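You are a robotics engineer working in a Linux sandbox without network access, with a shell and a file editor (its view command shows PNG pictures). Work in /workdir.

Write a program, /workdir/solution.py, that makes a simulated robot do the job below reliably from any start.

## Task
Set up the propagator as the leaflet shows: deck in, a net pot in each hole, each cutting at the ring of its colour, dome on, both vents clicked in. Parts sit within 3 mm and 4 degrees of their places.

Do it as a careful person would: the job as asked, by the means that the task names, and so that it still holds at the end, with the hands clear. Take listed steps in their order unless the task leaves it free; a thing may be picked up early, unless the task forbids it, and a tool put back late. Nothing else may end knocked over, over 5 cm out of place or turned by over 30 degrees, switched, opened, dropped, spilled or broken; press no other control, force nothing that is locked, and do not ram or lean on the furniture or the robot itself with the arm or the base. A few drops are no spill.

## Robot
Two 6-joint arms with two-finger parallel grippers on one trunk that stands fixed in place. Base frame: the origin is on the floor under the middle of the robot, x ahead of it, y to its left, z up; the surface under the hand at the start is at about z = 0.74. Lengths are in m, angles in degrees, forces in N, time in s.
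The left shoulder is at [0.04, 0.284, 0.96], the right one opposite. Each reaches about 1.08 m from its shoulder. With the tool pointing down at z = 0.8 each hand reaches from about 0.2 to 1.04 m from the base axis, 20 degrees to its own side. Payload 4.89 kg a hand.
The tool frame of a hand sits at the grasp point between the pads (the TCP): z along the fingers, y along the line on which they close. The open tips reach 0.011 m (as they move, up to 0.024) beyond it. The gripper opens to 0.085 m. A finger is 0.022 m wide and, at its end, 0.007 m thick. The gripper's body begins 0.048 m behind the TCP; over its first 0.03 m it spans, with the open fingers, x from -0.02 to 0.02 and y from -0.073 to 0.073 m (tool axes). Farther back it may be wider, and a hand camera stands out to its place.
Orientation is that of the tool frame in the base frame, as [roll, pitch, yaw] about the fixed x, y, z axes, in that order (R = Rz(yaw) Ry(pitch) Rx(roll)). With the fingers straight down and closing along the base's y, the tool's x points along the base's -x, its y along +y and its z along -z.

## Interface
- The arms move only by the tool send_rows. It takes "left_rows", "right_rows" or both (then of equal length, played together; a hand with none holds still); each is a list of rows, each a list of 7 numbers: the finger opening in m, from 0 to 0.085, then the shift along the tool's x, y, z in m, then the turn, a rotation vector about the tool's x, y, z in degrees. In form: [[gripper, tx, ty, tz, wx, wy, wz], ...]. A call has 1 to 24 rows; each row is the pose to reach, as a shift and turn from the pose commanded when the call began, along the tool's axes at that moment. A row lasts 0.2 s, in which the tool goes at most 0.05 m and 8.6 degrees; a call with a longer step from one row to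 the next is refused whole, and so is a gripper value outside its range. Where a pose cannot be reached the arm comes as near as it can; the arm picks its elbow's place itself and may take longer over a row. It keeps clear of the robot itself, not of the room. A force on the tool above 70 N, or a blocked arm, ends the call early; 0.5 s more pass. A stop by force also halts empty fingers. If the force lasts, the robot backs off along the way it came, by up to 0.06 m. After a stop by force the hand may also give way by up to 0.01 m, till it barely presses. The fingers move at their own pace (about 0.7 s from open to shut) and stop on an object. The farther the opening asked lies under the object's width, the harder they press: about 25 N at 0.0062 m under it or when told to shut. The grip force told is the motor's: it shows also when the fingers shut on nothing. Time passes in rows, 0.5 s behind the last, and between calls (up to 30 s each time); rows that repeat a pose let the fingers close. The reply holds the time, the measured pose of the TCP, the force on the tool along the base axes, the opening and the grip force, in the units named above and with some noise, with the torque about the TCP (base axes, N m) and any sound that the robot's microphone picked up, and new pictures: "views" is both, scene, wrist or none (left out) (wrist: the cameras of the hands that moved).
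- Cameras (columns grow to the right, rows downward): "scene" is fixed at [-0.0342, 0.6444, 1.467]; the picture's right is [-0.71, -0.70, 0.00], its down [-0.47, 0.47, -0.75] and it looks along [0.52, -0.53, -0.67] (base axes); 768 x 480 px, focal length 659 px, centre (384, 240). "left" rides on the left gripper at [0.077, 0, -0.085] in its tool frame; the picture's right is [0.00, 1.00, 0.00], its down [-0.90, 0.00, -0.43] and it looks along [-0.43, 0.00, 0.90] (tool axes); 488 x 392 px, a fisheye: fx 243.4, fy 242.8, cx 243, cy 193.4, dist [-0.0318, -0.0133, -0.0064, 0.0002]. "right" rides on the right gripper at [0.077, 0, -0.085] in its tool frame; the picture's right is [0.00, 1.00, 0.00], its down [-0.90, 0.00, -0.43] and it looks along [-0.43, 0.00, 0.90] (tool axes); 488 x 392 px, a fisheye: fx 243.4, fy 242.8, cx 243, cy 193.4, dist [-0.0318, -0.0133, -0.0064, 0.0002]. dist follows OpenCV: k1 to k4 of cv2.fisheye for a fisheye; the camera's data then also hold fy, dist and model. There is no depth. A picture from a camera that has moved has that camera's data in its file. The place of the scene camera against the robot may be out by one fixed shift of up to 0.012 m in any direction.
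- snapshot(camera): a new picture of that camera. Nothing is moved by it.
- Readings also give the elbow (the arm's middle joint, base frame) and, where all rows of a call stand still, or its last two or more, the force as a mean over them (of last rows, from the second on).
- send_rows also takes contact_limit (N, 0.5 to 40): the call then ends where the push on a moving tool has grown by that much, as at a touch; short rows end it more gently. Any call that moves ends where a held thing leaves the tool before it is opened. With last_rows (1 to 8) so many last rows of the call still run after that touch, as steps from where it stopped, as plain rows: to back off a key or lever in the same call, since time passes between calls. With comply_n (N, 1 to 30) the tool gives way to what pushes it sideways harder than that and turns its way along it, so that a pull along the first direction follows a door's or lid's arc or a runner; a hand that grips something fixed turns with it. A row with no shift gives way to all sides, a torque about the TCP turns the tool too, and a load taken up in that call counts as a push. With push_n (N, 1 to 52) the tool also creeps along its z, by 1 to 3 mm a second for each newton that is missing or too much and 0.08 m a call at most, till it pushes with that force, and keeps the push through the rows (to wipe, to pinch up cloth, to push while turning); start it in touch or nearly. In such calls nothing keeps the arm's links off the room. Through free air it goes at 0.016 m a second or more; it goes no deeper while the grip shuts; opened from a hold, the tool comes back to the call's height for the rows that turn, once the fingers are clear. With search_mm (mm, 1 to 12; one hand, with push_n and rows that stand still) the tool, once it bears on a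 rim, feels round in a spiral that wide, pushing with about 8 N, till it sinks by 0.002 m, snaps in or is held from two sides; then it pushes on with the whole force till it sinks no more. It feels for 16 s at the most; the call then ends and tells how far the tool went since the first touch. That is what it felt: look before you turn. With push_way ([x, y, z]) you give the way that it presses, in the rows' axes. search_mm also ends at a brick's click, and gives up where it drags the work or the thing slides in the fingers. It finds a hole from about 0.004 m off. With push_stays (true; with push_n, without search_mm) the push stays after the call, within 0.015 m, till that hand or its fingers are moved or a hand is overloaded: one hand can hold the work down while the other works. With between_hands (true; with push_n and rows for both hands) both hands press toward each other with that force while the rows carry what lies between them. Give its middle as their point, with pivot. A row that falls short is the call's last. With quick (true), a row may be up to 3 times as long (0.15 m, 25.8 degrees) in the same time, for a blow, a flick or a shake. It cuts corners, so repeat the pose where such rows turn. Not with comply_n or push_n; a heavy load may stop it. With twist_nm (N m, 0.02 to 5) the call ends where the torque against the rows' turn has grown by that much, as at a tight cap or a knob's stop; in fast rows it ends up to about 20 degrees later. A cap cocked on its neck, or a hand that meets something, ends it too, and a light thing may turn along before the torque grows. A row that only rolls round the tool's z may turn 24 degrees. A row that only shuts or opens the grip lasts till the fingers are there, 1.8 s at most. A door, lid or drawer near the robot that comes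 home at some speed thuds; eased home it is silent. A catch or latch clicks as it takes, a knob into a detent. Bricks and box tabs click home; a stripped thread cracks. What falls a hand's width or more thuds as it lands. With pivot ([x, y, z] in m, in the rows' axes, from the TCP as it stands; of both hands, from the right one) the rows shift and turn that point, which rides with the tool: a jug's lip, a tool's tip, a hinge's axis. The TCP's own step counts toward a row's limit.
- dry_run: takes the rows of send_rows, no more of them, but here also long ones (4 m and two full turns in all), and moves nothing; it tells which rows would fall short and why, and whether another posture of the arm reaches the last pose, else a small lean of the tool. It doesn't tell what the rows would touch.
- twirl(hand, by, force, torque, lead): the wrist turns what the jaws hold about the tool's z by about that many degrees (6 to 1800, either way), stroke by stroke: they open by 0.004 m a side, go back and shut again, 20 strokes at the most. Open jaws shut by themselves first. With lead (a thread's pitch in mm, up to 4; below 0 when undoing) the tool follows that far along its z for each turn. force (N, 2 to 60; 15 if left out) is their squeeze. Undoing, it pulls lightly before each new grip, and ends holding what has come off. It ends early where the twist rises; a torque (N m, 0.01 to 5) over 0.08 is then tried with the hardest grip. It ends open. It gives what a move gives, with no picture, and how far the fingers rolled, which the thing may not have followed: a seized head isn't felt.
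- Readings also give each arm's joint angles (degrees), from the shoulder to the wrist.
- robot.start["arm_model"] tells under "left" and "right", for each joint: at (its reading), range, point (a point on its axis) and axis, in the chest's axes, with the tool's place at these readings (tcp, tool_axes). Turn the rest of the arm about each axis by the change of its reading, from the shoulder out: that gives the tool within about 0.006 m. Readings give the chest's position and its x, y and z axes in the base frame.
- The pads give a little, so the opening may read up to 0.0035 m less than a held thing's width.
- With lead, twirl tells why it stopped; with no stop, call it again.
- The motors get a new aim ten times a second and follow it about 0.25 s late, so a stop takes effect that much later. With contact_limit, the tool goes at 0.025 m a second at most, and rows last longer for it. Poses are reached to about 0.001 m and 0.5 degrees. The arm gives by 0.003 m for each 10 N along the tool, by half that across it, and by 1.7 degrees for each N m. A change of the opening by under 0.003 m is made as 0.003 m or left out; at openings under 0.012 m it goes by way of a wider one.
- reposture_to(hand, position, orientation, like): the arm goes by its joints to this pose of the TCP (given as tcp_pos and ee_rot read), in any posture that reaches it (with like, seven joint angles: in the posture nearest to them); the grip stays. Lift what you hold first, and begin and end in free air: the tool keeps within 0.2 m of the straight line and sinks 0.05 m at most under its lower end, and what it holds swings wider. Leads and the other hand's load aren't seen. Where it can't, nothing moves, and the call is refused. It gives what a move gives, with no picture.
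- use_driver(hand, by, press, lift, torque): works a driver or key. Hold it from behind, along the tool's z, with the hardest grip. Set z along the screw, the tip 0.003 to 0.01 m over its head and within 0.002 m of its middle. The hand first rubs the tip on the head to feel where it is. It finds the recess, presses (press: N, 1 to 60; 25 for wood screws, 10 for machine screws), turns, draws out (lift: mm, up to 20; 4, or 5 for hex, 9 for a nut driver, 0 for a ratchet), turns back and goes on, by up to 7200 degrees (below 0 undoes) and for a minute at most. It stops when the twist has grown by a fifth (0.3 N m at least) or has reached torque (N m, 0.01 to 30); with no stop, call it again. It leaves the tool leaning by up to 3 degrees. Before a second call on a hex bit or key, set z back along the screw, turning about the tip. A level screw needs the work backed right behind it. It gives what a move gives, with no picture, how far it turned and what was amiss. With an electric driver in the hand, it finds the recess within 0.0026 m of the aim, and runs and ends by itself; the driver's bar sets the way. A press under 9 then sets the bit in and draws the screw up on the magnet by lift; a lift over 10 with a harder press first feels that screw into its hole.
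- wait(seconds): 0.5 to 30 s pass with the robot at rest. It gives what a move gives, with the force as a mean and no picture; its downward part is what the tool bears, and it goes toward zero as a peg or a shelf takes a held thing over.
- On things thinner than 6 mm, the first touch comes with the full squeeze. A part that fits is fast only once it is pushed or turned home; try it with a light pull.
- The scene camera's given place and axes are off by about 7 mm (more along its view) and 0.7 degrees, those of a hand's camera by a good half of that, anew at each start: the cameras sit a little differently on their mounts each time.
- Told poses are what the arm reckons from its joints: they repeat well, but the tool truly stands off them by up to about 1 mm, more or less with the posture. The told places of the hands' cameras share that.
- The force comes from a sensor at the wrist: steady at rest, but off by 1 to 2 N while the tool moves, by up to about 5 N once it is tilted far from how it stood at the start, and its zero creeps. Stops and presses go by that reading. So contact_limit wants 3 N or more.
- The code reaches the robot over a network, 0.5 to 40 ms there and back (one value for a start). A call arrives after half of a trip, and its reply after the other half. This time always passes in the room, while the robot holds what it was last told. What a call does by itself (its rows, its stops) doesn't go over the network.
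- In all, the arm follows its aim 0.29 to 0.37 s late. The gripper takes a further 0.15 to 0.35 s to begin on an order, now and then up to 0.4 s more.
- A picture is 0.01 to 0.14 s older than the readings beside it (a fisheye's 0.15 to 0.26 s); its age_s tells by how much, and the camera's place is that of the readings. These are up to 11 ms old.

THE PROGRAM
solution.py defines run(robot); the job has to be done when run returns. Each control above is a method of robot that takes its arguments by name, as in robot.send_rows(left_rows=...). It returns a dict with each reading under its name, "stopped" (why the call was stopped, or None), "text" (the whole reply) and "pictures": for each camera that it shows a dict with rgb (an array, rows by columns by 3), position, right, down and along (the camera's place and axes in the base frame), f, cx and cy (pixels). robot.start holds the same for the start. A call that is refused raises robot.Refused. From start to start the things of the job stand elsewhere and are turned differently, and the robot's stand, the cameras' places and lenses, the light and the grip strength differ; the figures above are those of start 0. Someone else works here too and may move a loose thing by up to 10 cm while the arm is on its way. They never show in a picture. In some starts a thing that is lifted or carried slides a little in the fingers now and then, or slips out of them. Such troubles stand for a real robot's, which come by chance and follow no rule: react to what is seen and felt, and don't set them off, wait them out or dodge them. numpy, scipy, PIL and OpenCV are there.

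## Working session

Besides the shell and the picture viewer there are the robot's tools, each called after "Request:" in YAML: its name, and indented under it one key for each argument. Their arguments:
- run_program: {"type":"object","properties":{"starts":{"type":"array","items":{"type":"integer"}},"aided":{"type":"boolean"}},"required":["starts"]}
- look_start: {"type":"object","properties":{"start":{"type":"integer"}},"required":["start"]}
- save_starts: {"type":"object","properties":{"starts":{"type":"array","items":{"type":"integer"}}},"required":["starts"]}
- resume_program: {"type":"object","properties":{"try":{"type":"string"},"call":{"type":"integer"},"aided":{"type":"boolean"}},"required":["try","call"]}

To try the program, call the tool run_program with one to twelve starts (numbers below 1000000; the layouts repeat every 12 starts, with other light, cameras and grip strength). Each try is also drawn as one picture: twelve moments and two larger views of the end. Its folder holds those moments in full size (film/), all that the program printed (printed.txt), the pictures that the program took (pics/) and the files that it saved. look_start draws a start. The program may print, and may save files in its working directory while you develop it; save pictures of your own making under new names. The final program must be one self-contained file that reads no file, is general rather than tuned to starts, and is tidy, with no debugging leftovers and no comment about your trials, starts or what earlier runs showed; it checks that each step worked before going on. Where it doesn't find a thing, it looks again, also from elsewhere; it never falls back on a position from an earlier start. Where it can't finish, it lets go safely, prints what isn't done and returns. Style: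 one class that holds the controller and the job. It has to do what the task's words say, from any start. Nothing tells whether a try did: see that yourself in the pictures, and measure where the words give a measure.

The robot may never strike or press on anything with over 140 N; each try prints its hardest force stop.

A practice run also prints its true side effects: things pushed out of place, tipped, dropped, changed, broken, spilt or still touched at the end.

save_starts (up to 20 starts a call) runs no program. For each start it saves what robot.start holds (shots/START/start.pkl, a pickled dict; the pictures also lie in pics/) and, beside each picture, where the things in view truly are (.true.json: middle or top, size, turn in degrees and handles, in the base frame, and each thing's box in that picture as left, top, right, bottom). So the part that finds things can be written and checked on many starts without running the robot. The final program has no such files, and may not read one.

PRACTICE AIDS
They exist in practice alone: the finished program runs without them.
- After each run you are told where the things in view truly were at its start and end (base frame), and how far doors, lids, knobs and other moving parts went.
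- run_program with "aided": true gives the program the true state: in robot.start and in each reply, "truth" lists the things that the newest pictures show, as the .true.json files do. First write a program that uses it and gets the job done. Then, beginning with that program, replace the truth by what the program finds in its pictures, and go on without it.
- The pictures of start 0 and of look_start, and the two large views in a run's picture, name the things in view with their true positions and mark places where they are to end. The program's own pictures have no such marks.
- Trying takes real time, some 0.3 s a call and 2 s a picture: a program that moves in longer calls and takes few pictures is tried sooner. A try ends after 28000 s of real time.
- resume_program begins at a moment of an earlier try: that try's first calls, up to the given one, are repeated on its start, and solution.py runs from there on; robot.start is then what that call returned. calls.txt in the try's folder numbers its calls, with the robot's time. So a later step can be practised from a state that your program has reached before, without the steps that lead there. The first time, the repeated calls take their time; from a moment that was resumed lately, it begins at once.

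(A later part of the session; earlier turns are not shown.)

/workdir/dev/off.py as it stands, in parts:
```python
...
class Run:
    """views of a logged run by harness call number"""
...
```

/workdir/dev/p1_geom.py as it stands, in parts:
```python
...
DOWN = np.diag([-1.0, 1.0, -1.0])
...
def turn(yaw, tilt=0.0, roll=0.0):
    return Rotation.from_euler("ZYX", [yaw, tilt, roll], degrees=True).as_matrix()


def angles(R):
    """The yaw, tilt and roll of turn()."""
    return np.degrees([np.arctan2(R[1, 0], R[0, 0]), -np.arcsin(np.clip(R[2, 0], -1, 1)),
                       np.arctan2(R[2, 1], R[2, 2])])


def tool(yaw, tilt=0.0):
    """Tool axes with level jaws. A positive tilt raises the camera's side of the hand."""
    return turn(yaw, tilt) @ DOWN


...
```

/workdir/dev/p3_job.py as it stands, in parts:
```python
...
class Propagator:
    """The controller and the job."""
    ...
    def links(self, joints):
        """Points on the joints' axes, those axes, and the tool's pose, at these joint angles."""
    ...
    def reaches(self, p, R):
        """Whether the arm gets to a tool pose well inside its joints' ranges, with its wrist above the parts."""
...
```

Request:
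run_program:
  starts: [24,25,26,27,29,30]
  aided: true

```text
start 24: the program ran to its end; ended at 730 s after 401 calls; force stops 0; side effects: none; picture: runs/014_start24/film.png
truly, at the start (base frame, m): green propagator base middle [0.59, 0.04, 0.777], turned -90.0 degrees; grey cell deck middle [0.595, -0.225, 0.762], turned -90.0 degrees; black net pot middle [0.507, 0.5, 0.758], turned -10.0 degrees; lime cutting middle [0.47, -0.146, 0.801], turned 83.0 degrees; black net pot middle [0.372, 0.397, 0.768], turned 83.0 degrees; lime cutting middle [0.404, -0.374, 0.801], turned -53.0 degrees; black net pot middle [0.435, 0.299, 0.768], turned -90.0 degrees; marbled cutting middle [0.374, -0.035, 0.801], turned -93.0 degrees; black net pot middle [0.479, 0.241, 0.768], turned -88.0 degrees; marbled cutting middle [0.398, -0.219, 0.801], turned 133.0 degrees; black net pot middle [0.384, 0.18, 0.768], turned 91.0 degrees; purple cutting middle [0.435, -0.089, 0.801], turned 0.0 degrees; black net pot middle [0.435, 0.11, 0.768], turned -90.0 degrees; purple cutting middle [0.381, -0.288, 0.801], turned -73.0 degrees; clear propagator dome middle [0.595, 0.305, 0.809], turned -90.0 degrees; orange air vent middle [0.46, 0.042, 0.758], turned -90.0 degrees
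truly, at the end (base frame, m): green propagator base middle [0.59, 0.04, 0.777], turned -90.0 degrees; grey cell deck middle [0.59, 0.039, 0.804], turned -90.0 degrees; black net pot middle [0.557, -0.021, 0.779], turned -108.0 degrees; lime cutting middle [0.622, 0.099, 0.816], turned 32.0 degrees; black net pot middle [0.623, -0.02, 0.779], turned -14.0 degrees; lime cutting middle [0.557, 0.099, 0.816], turned 7.0 degrees; black net pot middle [0.557, 0.04, 0.779], turned -143.0 degrees; marbled cutting middle [0.622, 0.04, 0.816], turned 150.0 degrees; black net pot middle [0.556, 0.099, 0.779], turned -57.0 degrees; marbled cutting middle [0.556, 0.04, 0.816], turned 157.0 degrees; black net pot middle [0.623, 0.04, 0.779], turned 37.0 degrees; purple cutting middle [0.623, -0.021, 0.816], turned 22.0 degrees; black net pot middle [0.623, 0.099, 0.779], turned -105.0 degrees; purple cutting middle [0.557, -0.021, 0.816], turned 36.0 degrees; clear propagator dome middle [0.589, 0.041, 0.856], turned -90.0 degrees; orange air vent middle [0.589, -0.017, 0.897], turned -149.0 degrees
The propagator is set up.

start 25: the program ran to its end; ended at 664 s after 391 calls; force stops 0; side effects: none; picture: runs/014_start25/film.png
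truly, at the start (base frame, m): green propagator base middle [0.54, 0.09, 0.777], turned -90.0 degrees; grey cell deck middle [0.545, -0.175, 0.762], turned -90.0 degrees; black net pot middle [0.48, 0.495, 0.768], turned 106.0 degrees; lime cutting middle [0.33, -0.096, 0.801], turned -97.0 degrees; black net pot middle [0.359, 0.435, 0.768], turned 29.0 degrees; lime cutting middle [0.38, -0.389, 0.756], turned 170.0 degrees; black net pot middle [0.323, 0.326, 0.768], turned -81.0 degrees; marbled cutting middle [0.385, 0.025, 0.801], turned 0.0 degrees; black net pot middle [0.385, 0.286, 0.768], turned -90.0 degrees; marbled cutting middle [0.332, -0.168, 0.801], turned 42.0 degrees; black net pot middle [0.395, 0.224, 0.768], turned 2.0 degrees; purple cutting middle [0.385, -0.039, 0.801], turned 0.0 degrees; black net pot middle [0.326, 0.172, 0.768], turned 179.0 degrees; purple cutting middle [0.385, -0.231, 0.801], turned 0.0 degrees; clear propagator dome middle [0.565, 0.318, 0.809], turned -147.0 degrees; orange air vent middle [0.428, 0.138, 0.758], turned 125.0 degrees
truly, at the end (base frame, m): green propagator base middle [0.54, 0.09, 0.777], turned -90.0 degrees; grey cell deck middle [0.541, 0.091, 0.804], turned -90.0 degrees; black net pot middle [0.48, 0.495, 0.768], turned 106.0 degrees; lime cutting middle [0.33, -0.096, 0.801], turned -97.0 degrees; black net pot middle [0.359, 0.435, 0.768], turned 29.0 degrees; lime cutting middle [0.38, -0.389, 0.756], turned 170.0 degrees; black net pot middle [0.323, 0.326, 0.768], turned -81.0 degrees; marbled cutting middle [0.385, 0.025, 0.801], turned 0.0 degrees; black net pot middle [0.574, 0.091, 0.779], turned -106.0 degrees; marbled cutting middle [0.332, -0.168, 0.801], turned 42.0 degrees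; black net pot middle [0.573, 0.15, 0.779], turned -19.0 degrees; purple cutting middle [0.385, -0.039, 0.801], turned 0.0 degrees; black net pot middle [0.507, 0.151, 0.779], turned 76.0 degrees; purple cutting middle [0.385, -0.231, 0.801], turned 0.0 degrees; clear propagator dome middle [0.565, 0.318, 0.809], turned -147.0 degrees; orange air vent middle [0.428, 0.138, 0.758], turned 125.0 degrees
the pot for marbled ring 2: the pot can't be taken
the pot for marbled ring 2: the pot can't be taken
the pot for marbled ring 2: the pot can't be taken
the pot for marbled ring 2: the pot can't be taken
the pot for marbled ring 2: the pot can't be taken
the pot for marbled ring 2: the pot can't be taken
the pot for marbled ring 2: the pot can't be taken
the pot for marbled ring 2: the pot can't be taken
the pot for marbled ring 2: the pot can't be taken
the pot for marbled ring 2: the pot can't be taken
Not done: the pot for marbled ring 2, the pot for purple ring 1, the pot for purple ring 2, the cutting for lime ring 1, the cutting for lime ring 2, the cutting for marbled ring 1, the cutting for marbled ring 2, the cutting for purple ring 1, the cutting for purple ring 2, the dome, vent 1, vent 2, the last look

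start 26: the program ran to its end; ended at 965 s after 542 calls; force stops 0; side effects: none; picture: runs/014_start26/film.png
truly, at the start (base frame, m): green propagator base middle [0.64, 0.04, 0.777], turned -90.0 degrees; grey cell deck middle [0.645, -0.225, 0.762], turned -90.0 degrees; black net pot middle [0.507, 0.441, 0.768], turned 34.0 degrees; lime cutting middle [0.543, -0.181, 0.801], turned 92.0 degrees; black net pot middle [0.43, 0.364, 0.768], turned -150.0 degrees; lime cutting middle [0.476, -0.438, 0.756], turned -6.0 degrees; black net pot middle [0.485, 0.299, 0.768], turned -90.0 degrees; marbled cutting middle [0.514, -0.071, 0.801], turned 92.0 degrees; black net pot middle [0.485, 0.236, 0.768], turned -90.0 degrees; marbled cutting middle [0.444, -0.197, 0.801], turned -165.0 degrees; black net pot middle [0.434, 0.171, 0.768], turned 177.0 degrees; purple cutting middle [0.442, -0.126, 0.801], turned -153.0 degrees; black net pot middle [0.485, 0.11, 0.768], turned -90.0 degrees; purple cutting middle [0.427, -0.33, 0.801], turned -33.0 degrees; clear propagator dome middle [0.641, 0.284, 0.809], turned 33.0 degrees; orange air vent middle [0.488, 0.053, 0.758], turned -105.0 degrees
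truly, at the end (base frame, m): green propagator base middle [0.64, 0.04, 0.777], turned -90.0 degrees; grey cell deck middle [0.641, 0.04, 0.804], turned -90.0 degrees; black net pot middle [0.607, -0.021, 0.779], turned 10.0 degrees; lime cutting middle [0.673, 0.1, 0.816], turned 151.0 degrees; black net pot middle [0.673, -0.021, 0.779], turned 105.0 degrees; lime cutting middle [0.608, 0.099, 0.816], turned 11.0 degrees; black net pot middle [0.607, 0.04, 0.779], turned -117.0 degrees; marbled cutting middle [0.673, 0.039, 0.816], turned -149.0 degrees; black net pot middle [0.673, 0.04, 0.779], turned -146.0 degrees; marbled cutting middle [0.607, 0.04, 0.816], turned 119.0 degrees; black net pot middle [0.608, 0.099, 0.779], turned 73.0 degrees; purple cutting middle [0.673, -0.02, 0.816], turned 129.0 degrees; black net pot middle [0.673, 0.1, 0.779], turned -104.0 degrees; purple cutting middle [0.606, -0.021, 0.816], turned 39.0 degrees; clear propagator dome middle [0.641, 0.04, 0.856], turned -90.0 degrees; orange air vent middle [0.641, 0.098, 0.897], turned -105.0 degrees
the cutting for purple ring 2: the cutting is not in the hand as it was
the dome: the dome does not sit in the base
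the dome: the dome does not sit in the base
The propagator is set up.

start 27: the program ran to its end; ended at 965 s after 577 calls; force stops 0; side effects: none; picture: runs/014_start27/film.png
truly, at the start (base frame, m): green propagator base middle [0.54, -0.01, 0.777], turned -90.0 degrees; grey cell deck middle [0.545, -0.275, 0.762], turned -90.0 degrees; black net pot middle [0.471, 0.384, 0.768], turned -151.0 degrees; lime cutting middle [0.442, -0.228, 0.801], turned 83.0 degrees; black net pot middle [0.342, 0.264, 0.768], turned -12.0 degrees; lime cutting middle [0.385, -0.395, 0.801], turned 0.0 degrees; black net pot middle [0.429, 0.232, 0.768], turned 71.0 degrees; marbled cutting middle [0.349, -0.064, 0.801], turned -64.0 degrees; black net pot middle [0.281, 0.167, 0.756], turned -80.0 degrees; marbled cutting middle [0.385, -0.267, 0.801], turned 0.0 degrees; black net pot middle [0.394, 0.146, 0.768], turned -61.0 degrees; purple cutting middle [0.419, -0.139, 0.801], turned -165.0 degrees; black net pot middle [0.385, 0.06, 0.768], turned -90.0 degrees; purple cutting middle [0.333, -0.336, 0.801], turned 174.0 degrees; clear propagator dome middle [0.575, 0.223, 0.809], turned -117.0 degrees; orange air vent middle [0.41, -0.008, 0.758], turned -90.0 degrees
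truly, at the end (base frame, m): green propagator base middle [0.54, -0.01, 0.777], turned -90.0 degrees; grey cell deck middle [0.541, -0.009, 0.804], turned -90.0 degrees; black net pot middle [0.574, -0.069, 0.779], turned 101.0 degrees; lime cutting middle [0.575, 0.051, 0.816], turned -162.0 degrees; black net pot middle [0.508, -0.009, 0.779], turned -72.0 degrees; lime cutting middle [0.508, 0.052, 0.816], turned 4.0 degrees; black net pot middle [0.574, -0.009, 0.779], turned 33.0 degrees; marbled cutting middle [0.574, -0.009, 0.816], turned -38.0 degrees; black net pot middle [0.507, -0.069, 0.779], turned 140.0 degrees; marbled cutting middle [0.508, -0.009, 0.816], turned -36.0 degrees; black net pot middle [0.508, 0.051, 0.779], turned -158.0 degrees; purple cutting middle [0.573, -0.069, 0.816], turned 119.0 degrees; black net pot middle [0.575, 0.051, 0.779], turned -104.0 degrees; purple cutting middle [0.333, -0.336, 0.801], turned 174.0 degrees; clear propagator dome middle [0.575, 0.223, 0.809], turned -117.0 degrees; orange air vent middle [0.41, -0.008, 0.758], turned -90.0 degrees
the cutting for purple ring 2: the cutting can't be taken
the cutting for purple ring 2: the cutting can't be taken
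the cutting for purple ring 2: the cutting can't be taken
the cutting for purple ring 2: the cutting can't be taken
the cutting for purple ring 2: the cutting can't be taken
the cutting for purple ring 2: the cutting can't be taken
the cutting for purple ring 2: the cutting can't be taken
the cutting for purple ring 2: the cutting can't be taken
the cutting for purple ring 2: the cutting can't be taken
the cutting for purple ring 2: the cutting can't be taken
Not done: the cutting for purple ring 2, the dome, vent 1, vent 2, the last look

start 29: the program ran to its end; ended at 751 s after 411 calls; force stops 0; side effects: none; picture: runs/014_start29/film.png
truly, at the start (base frame, m): green propagator base middle [0.632, -0.052, 0.777], turned 95.0 degrees; grey cell deck middle [0.645, -0.375, 0.762], turned -90.0 degrees; black net pot middle [0.498, 0.303, 0.768], turned -82.0 degrees; lime cutting middle [0.534, -0.296, 0.801], turned 132.0 degrees; black net pot middle [0.43, 0.276, 0.768], turned 121.0 degrees; lime cutting middle [0.529, -0.594, 0.756], turned -7.0 degrees; black net pot middle [0.452, 0.132, 0.768], turned -86.0 degrees; marbled cutting middle [0.485, -0.175, 0.801], turned 0.0 degrees; black net pot middle [0.562, 0.095, 0.768], turned -87.0 degrees; marbled cutting middle [0.485, -0.367, 0.801], turned 0.0 degrees; black net pot middle [0.485, 0.023, 0.768], turned -90.0 degrees; purple cutting middle [0.55, -0.22, 0.801], turned 79.0 degrees; black net pot middle [0.455, -0.043, 0.768], turned 96.0 degrees; purple cutting middle [0.502, -0.467, 0.801], turned -125.0 degrees; clear propagator dome middle [0.686, 0.185, 0.809], turned -97.0 degrees; orange air vent middle [0.51, -0.108, 0.758], turned -90.0 degrees
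truly, at the end (base frame, m): green propagator base middle [0.632, -0.052, 0.777], turned 95.0 degrees; grey cell deck middle [0.632, -0.052, 0.804], turned -85.0 degrees; black net pot middle [0.67, -0.109, 0.779], turned 175.0 degrees; lime cutting middle [0.659, 0.01, 0.816], turned 159.0 degrees; black net pot middle [0.605, -0.116, 0.779], turned 103.0 degrees; lime cutting middle [0.593, 0.004, 0.816], turned 156.0 degrees; black net pot middle [0.6, -0.056, 0.779], turned -143.0 degrees; marbled cutting middle [0.665, -0.049, 0.816], turned 24.0 degrees; black net pot middle [0.659, 0.011, 0.779], turned -96.0 degrees; marbled cutting middle [0.599, -0.056, 0.816], turned 27.0 degrees; black net pot middle [0.594, 0.004, 0.779], turned -174.0 degrees; purple cutting middle [0.67, -0.108, 0.816], turned -34.0 degrees; black net pot middle [0.665, -0.049, 0.779], turned 37.0 degrees; purple cutting middle [0.605, -0.116, 0.816], turned -140.0 degrees; clear propagator dome middle [0.632, -0.052, 0.856], turned 95.0 degrees; orange air vent middle [0.627, 0.006, 0.897], turned -20.0 degrees
The propagator is set up.

start 30: the program ran to its end; ended at 669 s after 408 calls; force stops 0; side effects: none; picture: runs/014_start30/film.png
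truly, at the start (base frame, m): green propagator base middle [0.558, 0.01, 0.777], turned -84.0 degrees; grey cell deck middle [0.545, -0.275, 0.762], turned -90.0 degrees; black net pot middle [0.356, 0.397, 0.768], turned -81.0 degrees; lime cutting middle [0.385, -0.203, 0.801], turned 0.0 degrees; black net pot middle [0.385, 0.312, 0.768], turned -90.0 degrees; lime cutting middle [0.393, -0.487, 0.756], turned -164.0 degrees; black net pot middle [0.328, 0.249, 0.768], turned 102.0 degrees; marbled cutting middle [0.326, -0.071, 0.801], turned 135.0 degrees; black net pot middle [0.385, 0.186, 0.768], turned -90.0 degrees; marbled cutting middle [0.337, -0.306, 0.801], turned -148.0 degrees; black net pot middle [0.426, 0.118, 0.768], turned 123.0 degrees; purple cutting middle [0.43, -0.145, 0.801], turned -4.0 degrees; black net pot middle [0.281, 0.1, 0.756], turned -109.0 degrees; purple cutting middle [0.417, -0.339, 0.801], turned -122.0 degrees; clear propagator dome middle [0.57, 0.256, 0.809], turned 13.0 degrees; orange air vent middle [0.417, 0.015, 0.758], turned -68.0 degrees
truly, at the end (base frame, m): green propagator base middle [0.558, 0.01, 0.777], turned -84.0 degrees; grey cell deck middle [0.558, 0.009, 0.804], turned -84.0 degrees; black net pot middle [0.356, 0.397, 0.768], turned -81.0 degrees; lime cutting middle [0.385, -0.203, 0.801], turned 0.0 degrees; black net pot middle [0.525, 0.005, 0.779], turned -147.0 degrees; lime cutting middle [0.393, -0.487, 0.756], turned -164.0 degrees; black net pot middle [0.591, 0.012, 0.779], turned 39.0 degrees; marbled cutting middle [0.326, -0.071, 0.801], turned 135.0 degrees; black net pot middle [0.519, 0.066, 0.779], turned -177.0 degrees; marbled cutting middle [0.337, -0.306, 0.801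], turned -148.0 degrees; black net pot middle [0.584, 0.072, 0.779], turned 122.0 degrees; purple cutting middle [0.43, -0.145, 0.801], turned -4.0 degrees; black net pot middle [0.281, 0.1, 0.756], turned -109.0 degrees; purple cutting middle [0.417, -0.339, 0.801], turned -122.0 degrees; clear propagator dome middle [0.57, 0.256, 0.809], turned 13.0 degrees; orange air vent middle [0.417, 0.015, 0.758], turned -68.0 degrees
the pot for purple ring 1: the pot can't be taken
the pot for purple ring 1: the pot can't be taken
the pot for purple ring 1: the pot can't be taken
the pot for purple ring 1: the pot can't be taken
the pot for purple ring 1: the pot can't be taken
the pot for purple ring 1: the pot can't be taken
the pot for purple ring 1: the pot can't be taken
the pot for purple ring 1: the pot can't be taken
the pot for purple ring 1: the pot can't be taken
the pot for purple ring 1: the pot can't be taken
Not done: the pot for purple ring 1, the pot for purple ring 2, the cutting for lime ring 1, the cutting for lime ring 2, the cutting for marbled ring 1, the cutting for marbled ring 2, the cutting for purple ring 1, the cutting for purple ring 2, the dome, vent 1, vent 2, the last look
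```

```bash
cd /workdir/dev; export OMP_NUM_THREADS=1 OPENBLAS_NUM_THREADS=1; tail -qn1 ../runs/014*/dbg.txt; cat > job.py <<'E'
from off import *
exec(open('/workdir/dev/p3_job.py').read())
class Fake:
    Refused=RuntimeError
    def __init__(s,st): s.start=st
def mk(r,hand):
    c=Propagator(Fake(r.L[0][2])); c.hand=hand; c.board=r.board; return c
E
cat > u8.py <<'E'
from job import *
r=Run('014_start25'); c=mk(r,'left')
m=c.robot.start['arm_model']['left']; print(m['range'],m['at'])
def ik(self,p,R):
        model = self.robot.start["arm_model"][self.hand]
        joints= np.array(model["at"], float)
        yaw, tilt, roll = angles(R @ DOWN)
        for share in (0.25, 0.5, 0.75) + (1.0,) * 12:
            points, axes, at, facing = self.links(joints)
            goal = turn(yaw * share, tilt * share, roll) @ DOWN
            error = np.r_[p - at, 0.3 * cv2.Rodrigues(goal @ facing.T)[0].ravel()]
            if share == 1.0 and np.linalg.norm(error) < 0.001: return joints.round(0),points[3:6,2].round(2)
            J = np.hstack([np.cross(axes, at - points), 0.3 * axes]).T
            step = np.degrees(J.T @ np.linalg.solve(J @ J.T + 1e-4 * np.eye(6), error))
            joints += step * min(1.0, 45 / (np.abs(step).max() + 1e-9))
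for p in ((.385,.286),(.359,.435),(.326,.172),(.323,.326),(.28,.3),(.25,.3),(.28,.1)):
  for z in (.8,.9,1.0):
    print(p,z,ik(c,np.r_[p,z],tool(0)),c.reaches(np.r_[p,z],tool(0)))
E
timeout 300 python u8.py; grep -n "> .* pick\|!!" ../runs/014_start25/dbg.txt | head -8 | cut -c1-150
```

```text
END calls 401 sim 730 s real 1261 s
END calls 391 sim 664 s real 1022 s
END calls 542 sim 965 s real 1698 s
END calls 577 sim 965 s real 1675 s
END calls 411 sim 751 s real 1286 s
END calls 408 sim 669 s real 1064 s
[[-170.0, 170.0], [-95.0, 112.0], [0.0, 0.0], [2.0, 164.0], [-66.0, 273.0], [-170.0, 170.0], [-175.0, 175.0]] [-7.61, 2.85, 0.0, 98.24, 101.15, 90.0, -7.6]
(0.385, 0.286) 0.8 (array([ -0.,   4.,   0., 146., 151.,  90.,  -0.]), array([1.38, 1.04, 1.04])) True
(0.385, 0.286) 0.9 (array([ -0., -12.,   0., 139., 127.,  90.,  -0.]), array([1.38, 1.14, 1.14])) True
(0.385, 0.286) 1.0 (array([ -0., -21.,   0., 128., 107.,  90.,  -0.]), array([1.36, 1.24, 1.24])) True
(0.359, 0.435) 0.8 (array([-29.,  -3.,   0., 154., 151.,  90., -29.]), array([1.38, 1.04, 1.04])) True
(0.359, 0.435) 0.9 (array([-29., -23.,   0., 145., 122.,  90., -29.]), array([1.35, 1.14, 1.14])) True
(0.359, 0.435) 1.0 (array([-29., -30.,   0., 133., 102.,  90., -29.]), array([1.33, 1.24, 1.24])) True
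(0.326, 0.172) 0.8 (array([ 21.,   6.,   0., 144., 150.,  90.,  21.]), array([1.38, 1.04, 1.04])) True
(0.326, 0.172) 0.9 (array([ 21., -10.,   0., 137., 127.,  90.,  21.]), array([1.38, 1.14, 1.14])) True
(0.326, 0.172) 1.0 (array([ 21., -19.,   0., 127., 108.,  90.,  21.]), array([1.36, 1.24, 1.24])) True
(0.323, 0.326) 0.8 (array([ -9.,  -7.,   0., 157., 150.,  90.,  -9.]), array([1.38, 1.04, 1.04])) False
(0.323, 0.326) 0.9 (array([ -9., -27.,   0., 147., 120.,  90.,  -9.]), array([1.34, 1.14, 1.14])) True
(0.323, 0.326) 1.0 (array([ -9., -35.,   0., 135., 100.,  90.,  -9.]), array([1.31, 1.24, 1.24])) True
(0.28, 0.3) 0.8 (array([ -4., -13.,   0., 161., 148.,  90.,  -4.]), array([1.37, 1.04, 1.04])) False
(0.28, 0.3) 0.9 (array([ -4., -35.,   0., 150., 115.,  90.,  -4.]), array([1.31, 1.14, 1.14])) True
(0.28, 0.3) 1.0 (array([ -4., -41.,   0., 137.,  96.,  90.,  -4.]), array([1.28, 1.24, 1.24])) True
(0.25, 0.3) 0.8 (array([ -4., -21.,   0., 165., 143.,  90.,  -4.]), array([1.36, 1.04, 1.04])) False
(0.25, 0.3) 0.9 (array([ -4., -43.,   0., 152., 109.,  90.,  -4.]), array([1.27, 1.14, 1.14])) True
(0.25, 0.3) 1.0 (array([ -4., -47.,   0., 138.,  91.,  90.,  -4.]), array([1.25, 1.24, 1.24])) True
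(0.28, 0.1) 0.8 (array([ 35.,   9.,   0., 141., 150.,  90.,  35.]), array([1.38, 1.04, 1.04])) True
(0.28, 0.1) 0.9 (array([ 35.,  -6.,   0., 134., 128.,  90.,  35.]), array([1.38, 1.14, 1.14])) True
(0.28, 0.1) 1.0 (array([ 35., -14.,   0., 124., 109.,  90.,  35.]), array([1.37, 1.24, 1.24])) True
19:  [39 72s] > right pick <deck [544.9, -176.3, 749.3] y90.1 l0.0 s0.99 err[-0.1, -1.3, 0.8] t0> -89.89 0.002107
49:  [85 159s] > left pick <pot [396.1, 224.5, 749.3] y-1.8 l0.0 s0.78 err[1.1, 0.5, 0.8] t0> 60 0
66:  [101 189s] > left pick <pot [326.8, 172.5, 749.3] y-2.8 l0.0 s0.87 err[0.8, 0.5, 0.8] t0> 60 0
83:  [118 221s] > left pick <pot [386.2, 286.5, 749.3] y-10.1 l0.0 s0.86 err[1.2, 0.5, 0.8] t0> 20 0
100:[135] !! fill: the pot can't be taken
129:[164] !! fill: the pot can't be taken
160:[192] !! fill: the pot can't be taken
189:[220] !! fill: the pot can't be taken
```

```bash
cd /workdir/runs; grep -n -B9 -A9 "!! check_hold" 014_start26/dbg.txt | cut -c1-200 | grep -v "^[0-9]*-        <"; echo; grep -B14 -A1 "!! put_in_base" 014_start26/dbg.txt | cut -c1-200 | grep -v "^        <\|sits(\|    fit"
```

```text
243-      fit s0.89 d[-0.2, 0.1, -0.1]
244-  [300] sits(cutting 4) = True 
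245-[300 544s] > right fill cutting 5
246-  [300 544s] > right pick <purple [427.6, -329.4, 749.7] y-38.2 l0.0 s0.92 err[0.6, 0.6, 0.7] t0> -33.17 0
247-      fit s0.90 d[0.8, -1.0, 0.0]
248-    [306] lower() = True [427.9, -330.0, 807.7] f[0.2, 0.7, -0.7] t[-0.11, -0.01, -0.01]
249-  [308] pick() = None held <purple [-0.6, 0.0, 58.0] y-175.3 l180.0 s0.90> w30.8 -> <purple [428.8, -330.5, 779.5] y-37.9 l0.0 s0.90 err[1.8, -0.5, 0.5] t0>
250-  [308] way_in(cutting 5) = 40 
251-      fit s0.33 d[2.5, 3.2, 2.3]
252:  [311] !! check_hold: the cutting is not in the hand as it was
253-[311] !! fill: the cutting is not in the hand as it was
254-[311 564s] > right recover 
255-      [314] STOPPED  9 (right hand): the force on the tool changed by as much as  [ 0.4287 -0.33    0.8079] [ 0.2  0.8 -0.2]
256-    [314] lower() = True [428.7, -330.0, 807.9] f[0.2, 0.8, -0.2] t[-0.13, 0.01, -0.02]
257-    [316] release() = <purple [429.4, -330.4, 749.9] y-37.8 l0.2 s0.90 err[1.2, -0.3, 0.9] t0> 
258-  [316] put_back() = <purple [429.4, -330.4, 749.9] y-37.8 l0.2 s0.90 err[1.2, -0.3, 0.9] t0> 
259-[318 578s] > right fill cutting 5
260-  [330] survey(right) = None 

    [386] lower() = True [641.3, 285.6, 876.5] f[-0.7, 1.0, 0.4] t[-0.11, -0.1, 0.0]
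  [388] pick() = None held <dome [0.3, -0.0, 127.0] y180.0 l180.0 s0.93> w13.9 -> <dome [641.0, 285.1, 780.2] y33.8 l0.1 s0.93 err[0.9, 0.1, 0.2] t0>
  [391] check_hold() = view held <dome [-5.2, -0.4, 128.8] y180.0 l177.9 s0.80> w13.9 -> <dome [640.9, 46.7, 881.9] y89.5 l2.3 s0.80 err[0.9, 4.2, -1.1] t0>
  [391] follow(base) = True 
      [394] STOPPED  7 (left hand): the force on the tool changed by as much as w [0.6402 0.0408 0.9305] [-1.   0.7 -1.1]
    [394] lower() = False [640.2, 40.8, 930.5] f[-1.0, 0.7, -1.1] t[-0.1, -0.06, 0.02]
      [398] STOPPED  6 (left hand): the force on the tool changed by as much as w [0.6398 0.0406 0.9285] [-0.5  0.4  0. ]
    [398] lower() = True [639.8, 40.6, 928.5] f[-0.5, 0.4, 0.0] t[-0.05, -0.05, -0.03]
  [398] ease_in() = True 
  [400] release() = <dome [640.5, 39.3, 799.6] y90.1 l0.8 s0.80 err[1.4, 5.1, -1.4] t3> 
  [404] locate(dome) = <dome [640.4, 38.4, 800.9] y90.0 l0.7 s0.84 err[0.9, 3.9, -0.1] t3> 
[404] !! put_in_base: the dome does not sit in the base
[404 724s] > left recover 
--
  [423] locate(dome) = <dome [640.8, 38.6, 800.7] y90.0 l0.7 s0.93 err[1.1, 3.8, -0.3] t3> 
  [423 754s] > left pick <dome [640.8, 38.6, 800.7] y90.0 l0.7 s0.93 err[1.1, 3.8, -0.3] t3> 89.99 0.2703
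    [428] lower() = True [639.3, 39.7, 927.6] f[-0.7, 0.6, 0.2] t[-0.06, -0.07, 0.02]
  [430] pick() = None held <dome [1.0, -0.0, 126.9] y180.0 l179.7 s0.98> w13.9 -> <dome [640.0, 38.4, 830.4] y90.0 l0.4 s0.98 err[0.7, 3.7, -0.6] t3>
  [433] check_hold() = view held <dome [-3.6, -0.2, 129.1] y179.8 l178.6 s0.73> w13.9 -> <dome [641.6, 46.6, 881.6] y89.7 l1.8 s0.73 err[0.7, 6.7, -2.4] t3>
  [433] follow(base) = True 
      [436] STOPPED  9 (left hand): the force on the tool changed by as much as w [0.6402 0.04   0.9291] [-1.   1.   0.7]
    [436] lower() = True [640.2, 40.0, 929.1] f[-1.0, 1.0, 0.7] t[0.1, -0.22, 0.04]
  [436] ease_in() = True 
  [438] release() = <dome [640.6, 40.9, 799.9] y89.7 l0.2 s0.73 err[0.6, 5.7, -1.1] t3> 
  [442] locate(dome) = <dome [641.5, 38.4, 801.1] y90.2 l0.4 s0.86 err[1.0, 3.4, 0.1] t3> 
[442] !! put_in_base: the dome does not sit in the base
[442 789s] > left recover 
```

```bash
cd /workdir/runs; for s in 24 26 27 29; do echo == $s; awk '/ right </{f=1} f{print} /inspect\(/{f=0}' 014_start$s/dbg.txt | grep -v "    fit" | sed 's/held <[^>]*> //' | cut -c1-170; done
```

```text
== 24
  [169 302s] > left right <pot [505.5, 481.9, 754.4] y54.2 l78.9 s0.88 err[-0.4, 1.0, 0.2] t80>
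    [169 302s] > left pick <pot [505.5, 481.9, 754.4] y54.2 l78.9 s0.88 err[-0.4, 1.0, 0.2] t80> 86.78 45
      [176] lower() = True [507.5, 528.6, 771.4] f[-1.1, 1.8, 2.7] t[0.06, -0.15, 0.06]
    [178] pick() = None w42.5 -> <pot [505.1, 481.8, 785.7] y51.3 l80.2 s0.99 err[0.1, 2.0, 1.0] t79>
    [181] check_hold() = view w42.5 -> <pot [504.3, 480.4, 841.8] y60.4 l75.9 s0.98 err[-0.8, 0.3, -1.4] t79>
      [185] STOPPED  9 (left hand): the force on the tool changed by as much as w [0.4052 0.2369 0.8017] [-0.3  0.2  0. ]
    [185] lower() = True [405.2, 236.9, 801.7] f[-0.3, 0.2, 0.0] t[0.0, -0.12, -0.03]
    [187] release() = <pot [411.4, 241.1, 749.9] y23.1 l0.5 s0.98 err[1.3, 2.2, 1.4] t0> 
    [194] inspect() = None [<pot [409.4, 239.8, 749.3] y-1.4 l0.0 s0.95 err[-0.6, 0.8, 0.8] t0>]
== 26
  [205 374s] > right right <lime [485.2, -388.5, 747.6] y0.1 l80.2 s0.76 err[0.1, -0.9, 0.4] t85>
    [205 374s] > right pick <lime [485.2, -388.5, 747.6] y0.1 l80.2 s0.76 err[0.1, -0.9, 0.4] t85> 79.71 -22.5
      [212] lower() = True [477.7, -433.5, 769.8] f[-0.2, 0.4, -0.2] t[-0.03, -0.05, -0.02]
    [214] pick() = None w29.9 -> <lime [486.0, -386.9, 778.2] y-1.1 l81.5 s0.92 err[-0.1, 0.5, -0.2] t85>
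    [217] check_hold() = view w29.9 -> <lime [486.5, -387.2, 848.5] y-1.1 l81.5 s0.94 err[0.4, 0.2, 2.2] t85>
    [221] lower() = True [548.7, -284.9, 799.0] f[-1.4, 0.5, 4.1] t[-0.1, -0.2, 0.1]
    [223] release() = <lime [535.6, -285.8, 749.5] y-42.7 l0.6 s0.94 err[-0.9, -0.6, 0.5] t0> 
    [230] inspect() = None [<lime [538.3, -285.1, 749.7] y-52.2 l0.0 s0.86 err[1.3, -0.1, 0.7] t0>]
== 27
  [169 305s] > left right <pot [298.8, 169.8, 754.1] y173.4 l84.4 s0.74 err[-1.5, 0.7, 0.0] t85>
    [169 305s] > left pick <pot [298.8, 169.8, 754.1] y173.4 l84.4 s0.74 err[-1.5, 0.7, 0.0] t85> 6.107 -0
      [176] lower() = True [262.9, 164.6, 771.9] f[0.4, -0.5, 0.0] t[0.08, 0.07, -0.02]
    [178] pick() = None w42.4 -> <pot [298.6, 168.7, 784.3] y169.8 l85.8 s0.91 err[-1.8, -0.2, -0.3] t85>
    [181] check_hold() = view w42.4 -> <pot [299.0, 169.9, 847.7] y169.8 l85.8 s0.98 err[-1.4, 1.0, -0.9] t85>
    [184] lower() = True [390.7, 376.7, 784.8] f[0.4, -0.2, 0.3] t[0.03, 0.04, 0.02]
    [186] release() = <pot [373.7, 346.1, 764.4] y52.2 l81.9 s0.98 err[0.4, -0.2, 0.1] t80> 
    [193] inspect() = None [<pot [372.3, 346.7, 762.6] y6.4 l80.4 s0.92 err[-1.1, 0.4, -1.2] t80>]
  [193 349s] > left right <pot [372.3, 346.7, 762.6] y6.4 l80.4 s0.92 err[-1.1, 0.4, -1.2] t80>
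    [193 349s] > left pick <pot [372.3, 346.7, 762.6] y6.4 l80.4 s0.92 err[-1.1, 0.4, -1.2] t80> 60.19 45
      [199] lower() = True [395.9, 387.3, 779.5] f[0.0, 1.4, 0.8] t[-0.15, -0.01, 0.05]
    [201] pick() = None w42.4 -> <pot [371.7, 346.2, 792.5] y6.7 l80.3 s0.95 err[0.3, 1.8, -1.2] t79>
    [204] check_hold() = view w42.4 -> <pot [369.8, 345.1, 841.7] y17.7 l75.6 s0.98 err[-1.8, 0.4, -1.5] t79>
      [208] STOPPED  8 (left hand): the force on the tool changed by as much as w [0.3554 0.1861 0.8012] [-0.7  0.5  0.1]
    [208] lower() = True [355.4, 186.1, 801.2] f[-0.7, 0.5, 0.1] t[-0.04, -0.16, -0.08]
    [210] release() = <pot [360.2, 190.6, 748.7] y17.2 l0.3 s0.98 err[1.1, 2.5, 0.2] t0> 
    [217] inspect() = None [<pot [357.4, 188.6, 748.9] y-0.8 l0.0 s0.96 err[-1.6, 0.6, 0.4] t0>]
== 29
  [205 372s] > right right <lime [529.7, -543.5, 752.8] y1.8 l90.3 s0.97 err[1.7, -1.4, -3.5] t85>
    [205 372s] > right pick <lime [529.7, -543.5, 752.8] y1.8 l90.3 s0.97 err[1.7, -1.4, -3.5] t85> -88.86 37.5
      [212] lower() = True [530.5, -596.6, 767.4] f[-1.3, -0.9, 2.3] t[-0.07, -0.09, -0.09]
    [214] pick() = None w29.9 -> <lime [529.8, -543.7, 780.9] y-8.5 l86.2 s0.73 err[0.3, -1.6, -1.7] t85>
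    [217] check_hold() = view w29.9 -> <lime [530.9, -543.5, 840.9] y-25.8 l78.0 s1.00 err[0.3, -0.4, 4.7] t85>
      [221] STOPPED  9 (right hand): the force on the tool changed by as much as  [ 0.6512 -0.2329  0.8066] [-1.1 -1.1  1.7]
    [221] lower() = True [651.2, -232.9, 806.6] f[-1.1, -1.1, 1.7] t[0.03, -0.02, -0.01]
    [223] release() = <lime [653.1, -226.8, 751.3] y82.5 l0.7 s1.00 err[-0.2, 2.2, 2.3] t0> 
    [230] inspect() = None [<lime [654.5, -228.5, 748.9] y93.3 l0.0 s0.83 err[0.5, 0.5, -0.1] t0>]
```

```bash
cd /workdir; ls; ls dev; wc -l dev/*.py; cat dev/build.sh
```

```text
__pycache__
dev
lst.py
pics
runs
shots
solution.py
start0
build.sh
c1.py
c2.py
data.py
e1.py
e2.py
e3.py
e4.py
e5.py
e6.py
ed.py
g1.py
harness.py
job.py
leaf.py
lm.py
mont.py
off.py
off0.pkl
off0b.pkl
p1_geom.py
p2a_parts.py
p2b_sight.py
p3_arm.py
p3_job.py
p3_job_v1.py
resume.py
t1.py
t10.py
t11.py
t12.py
t2.py
t3.py
t4.py
t5.py
t6.py
t7.py
t8.py
t9.py
u1.py
u2.py
u3.py
u4.py
u5.py
u6.py
u7.py
u8.py
vis.py
xlib.py
    10 dev/c1.py
    21 dev/c2.py
    35 dev/data.py
    23 dev/e1.py
    21 dev/e2.py
    29 dev/e3.py
    30 dev/e4.py
    23 dev/e5.py
    35 dev/e6.py
     4 dev/ed.py
    19 dev/g1.py
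    76 dev/harness.py
     7 dev/job.py
    35 dev/leaf.py
     8 dev/lm.py
    14 dev/mont.py
    49 dev/off.py
    75 dev/p1_geom.py
   173 dev/p2a_parts.py
   258 dev/p2b_sight.py
    75 dev/p3_arm.py
   797 dev/p3_job.py
   642 dev/p3_job_v1.py
    16 dev/resume.py
    30 dev/t1.py
    33 dev/t10.py
    12 dev/t11.py
    16 dev/t12.py
    46 dev/t2.py
    18 dev/t3.py
    20 dev/t4.py
    11 dev/t5.py
    32 dev/t6.py
    11 dev/t7.py
    43 dev/t8.py
    23 dev/t9.py
    11 dev/u1.py
    14 dev/u2.py
     8 dev/u3.py
    25 dev/u4.py
    16 dev/u5.py
    16 dev/u6.py
     6 dev/u7.py
    18 dev/u8.py
   106 dev/vis.py
    59 dev/xlib.py
  3049 total
#!/bin/bash
cd /workdir/dev
if [ "$1" = final ]; then cat p1_geom.py p2a_parts.py p2b_sight.py p3_job.py > ../solution.py
else cat p1_geom.py p2a_parts.py p2b_sight.py p3_job.py harness.py $1 > ../solution.py; fi
python -m py_compile ../solution.py && wc -l ../solution.py
```

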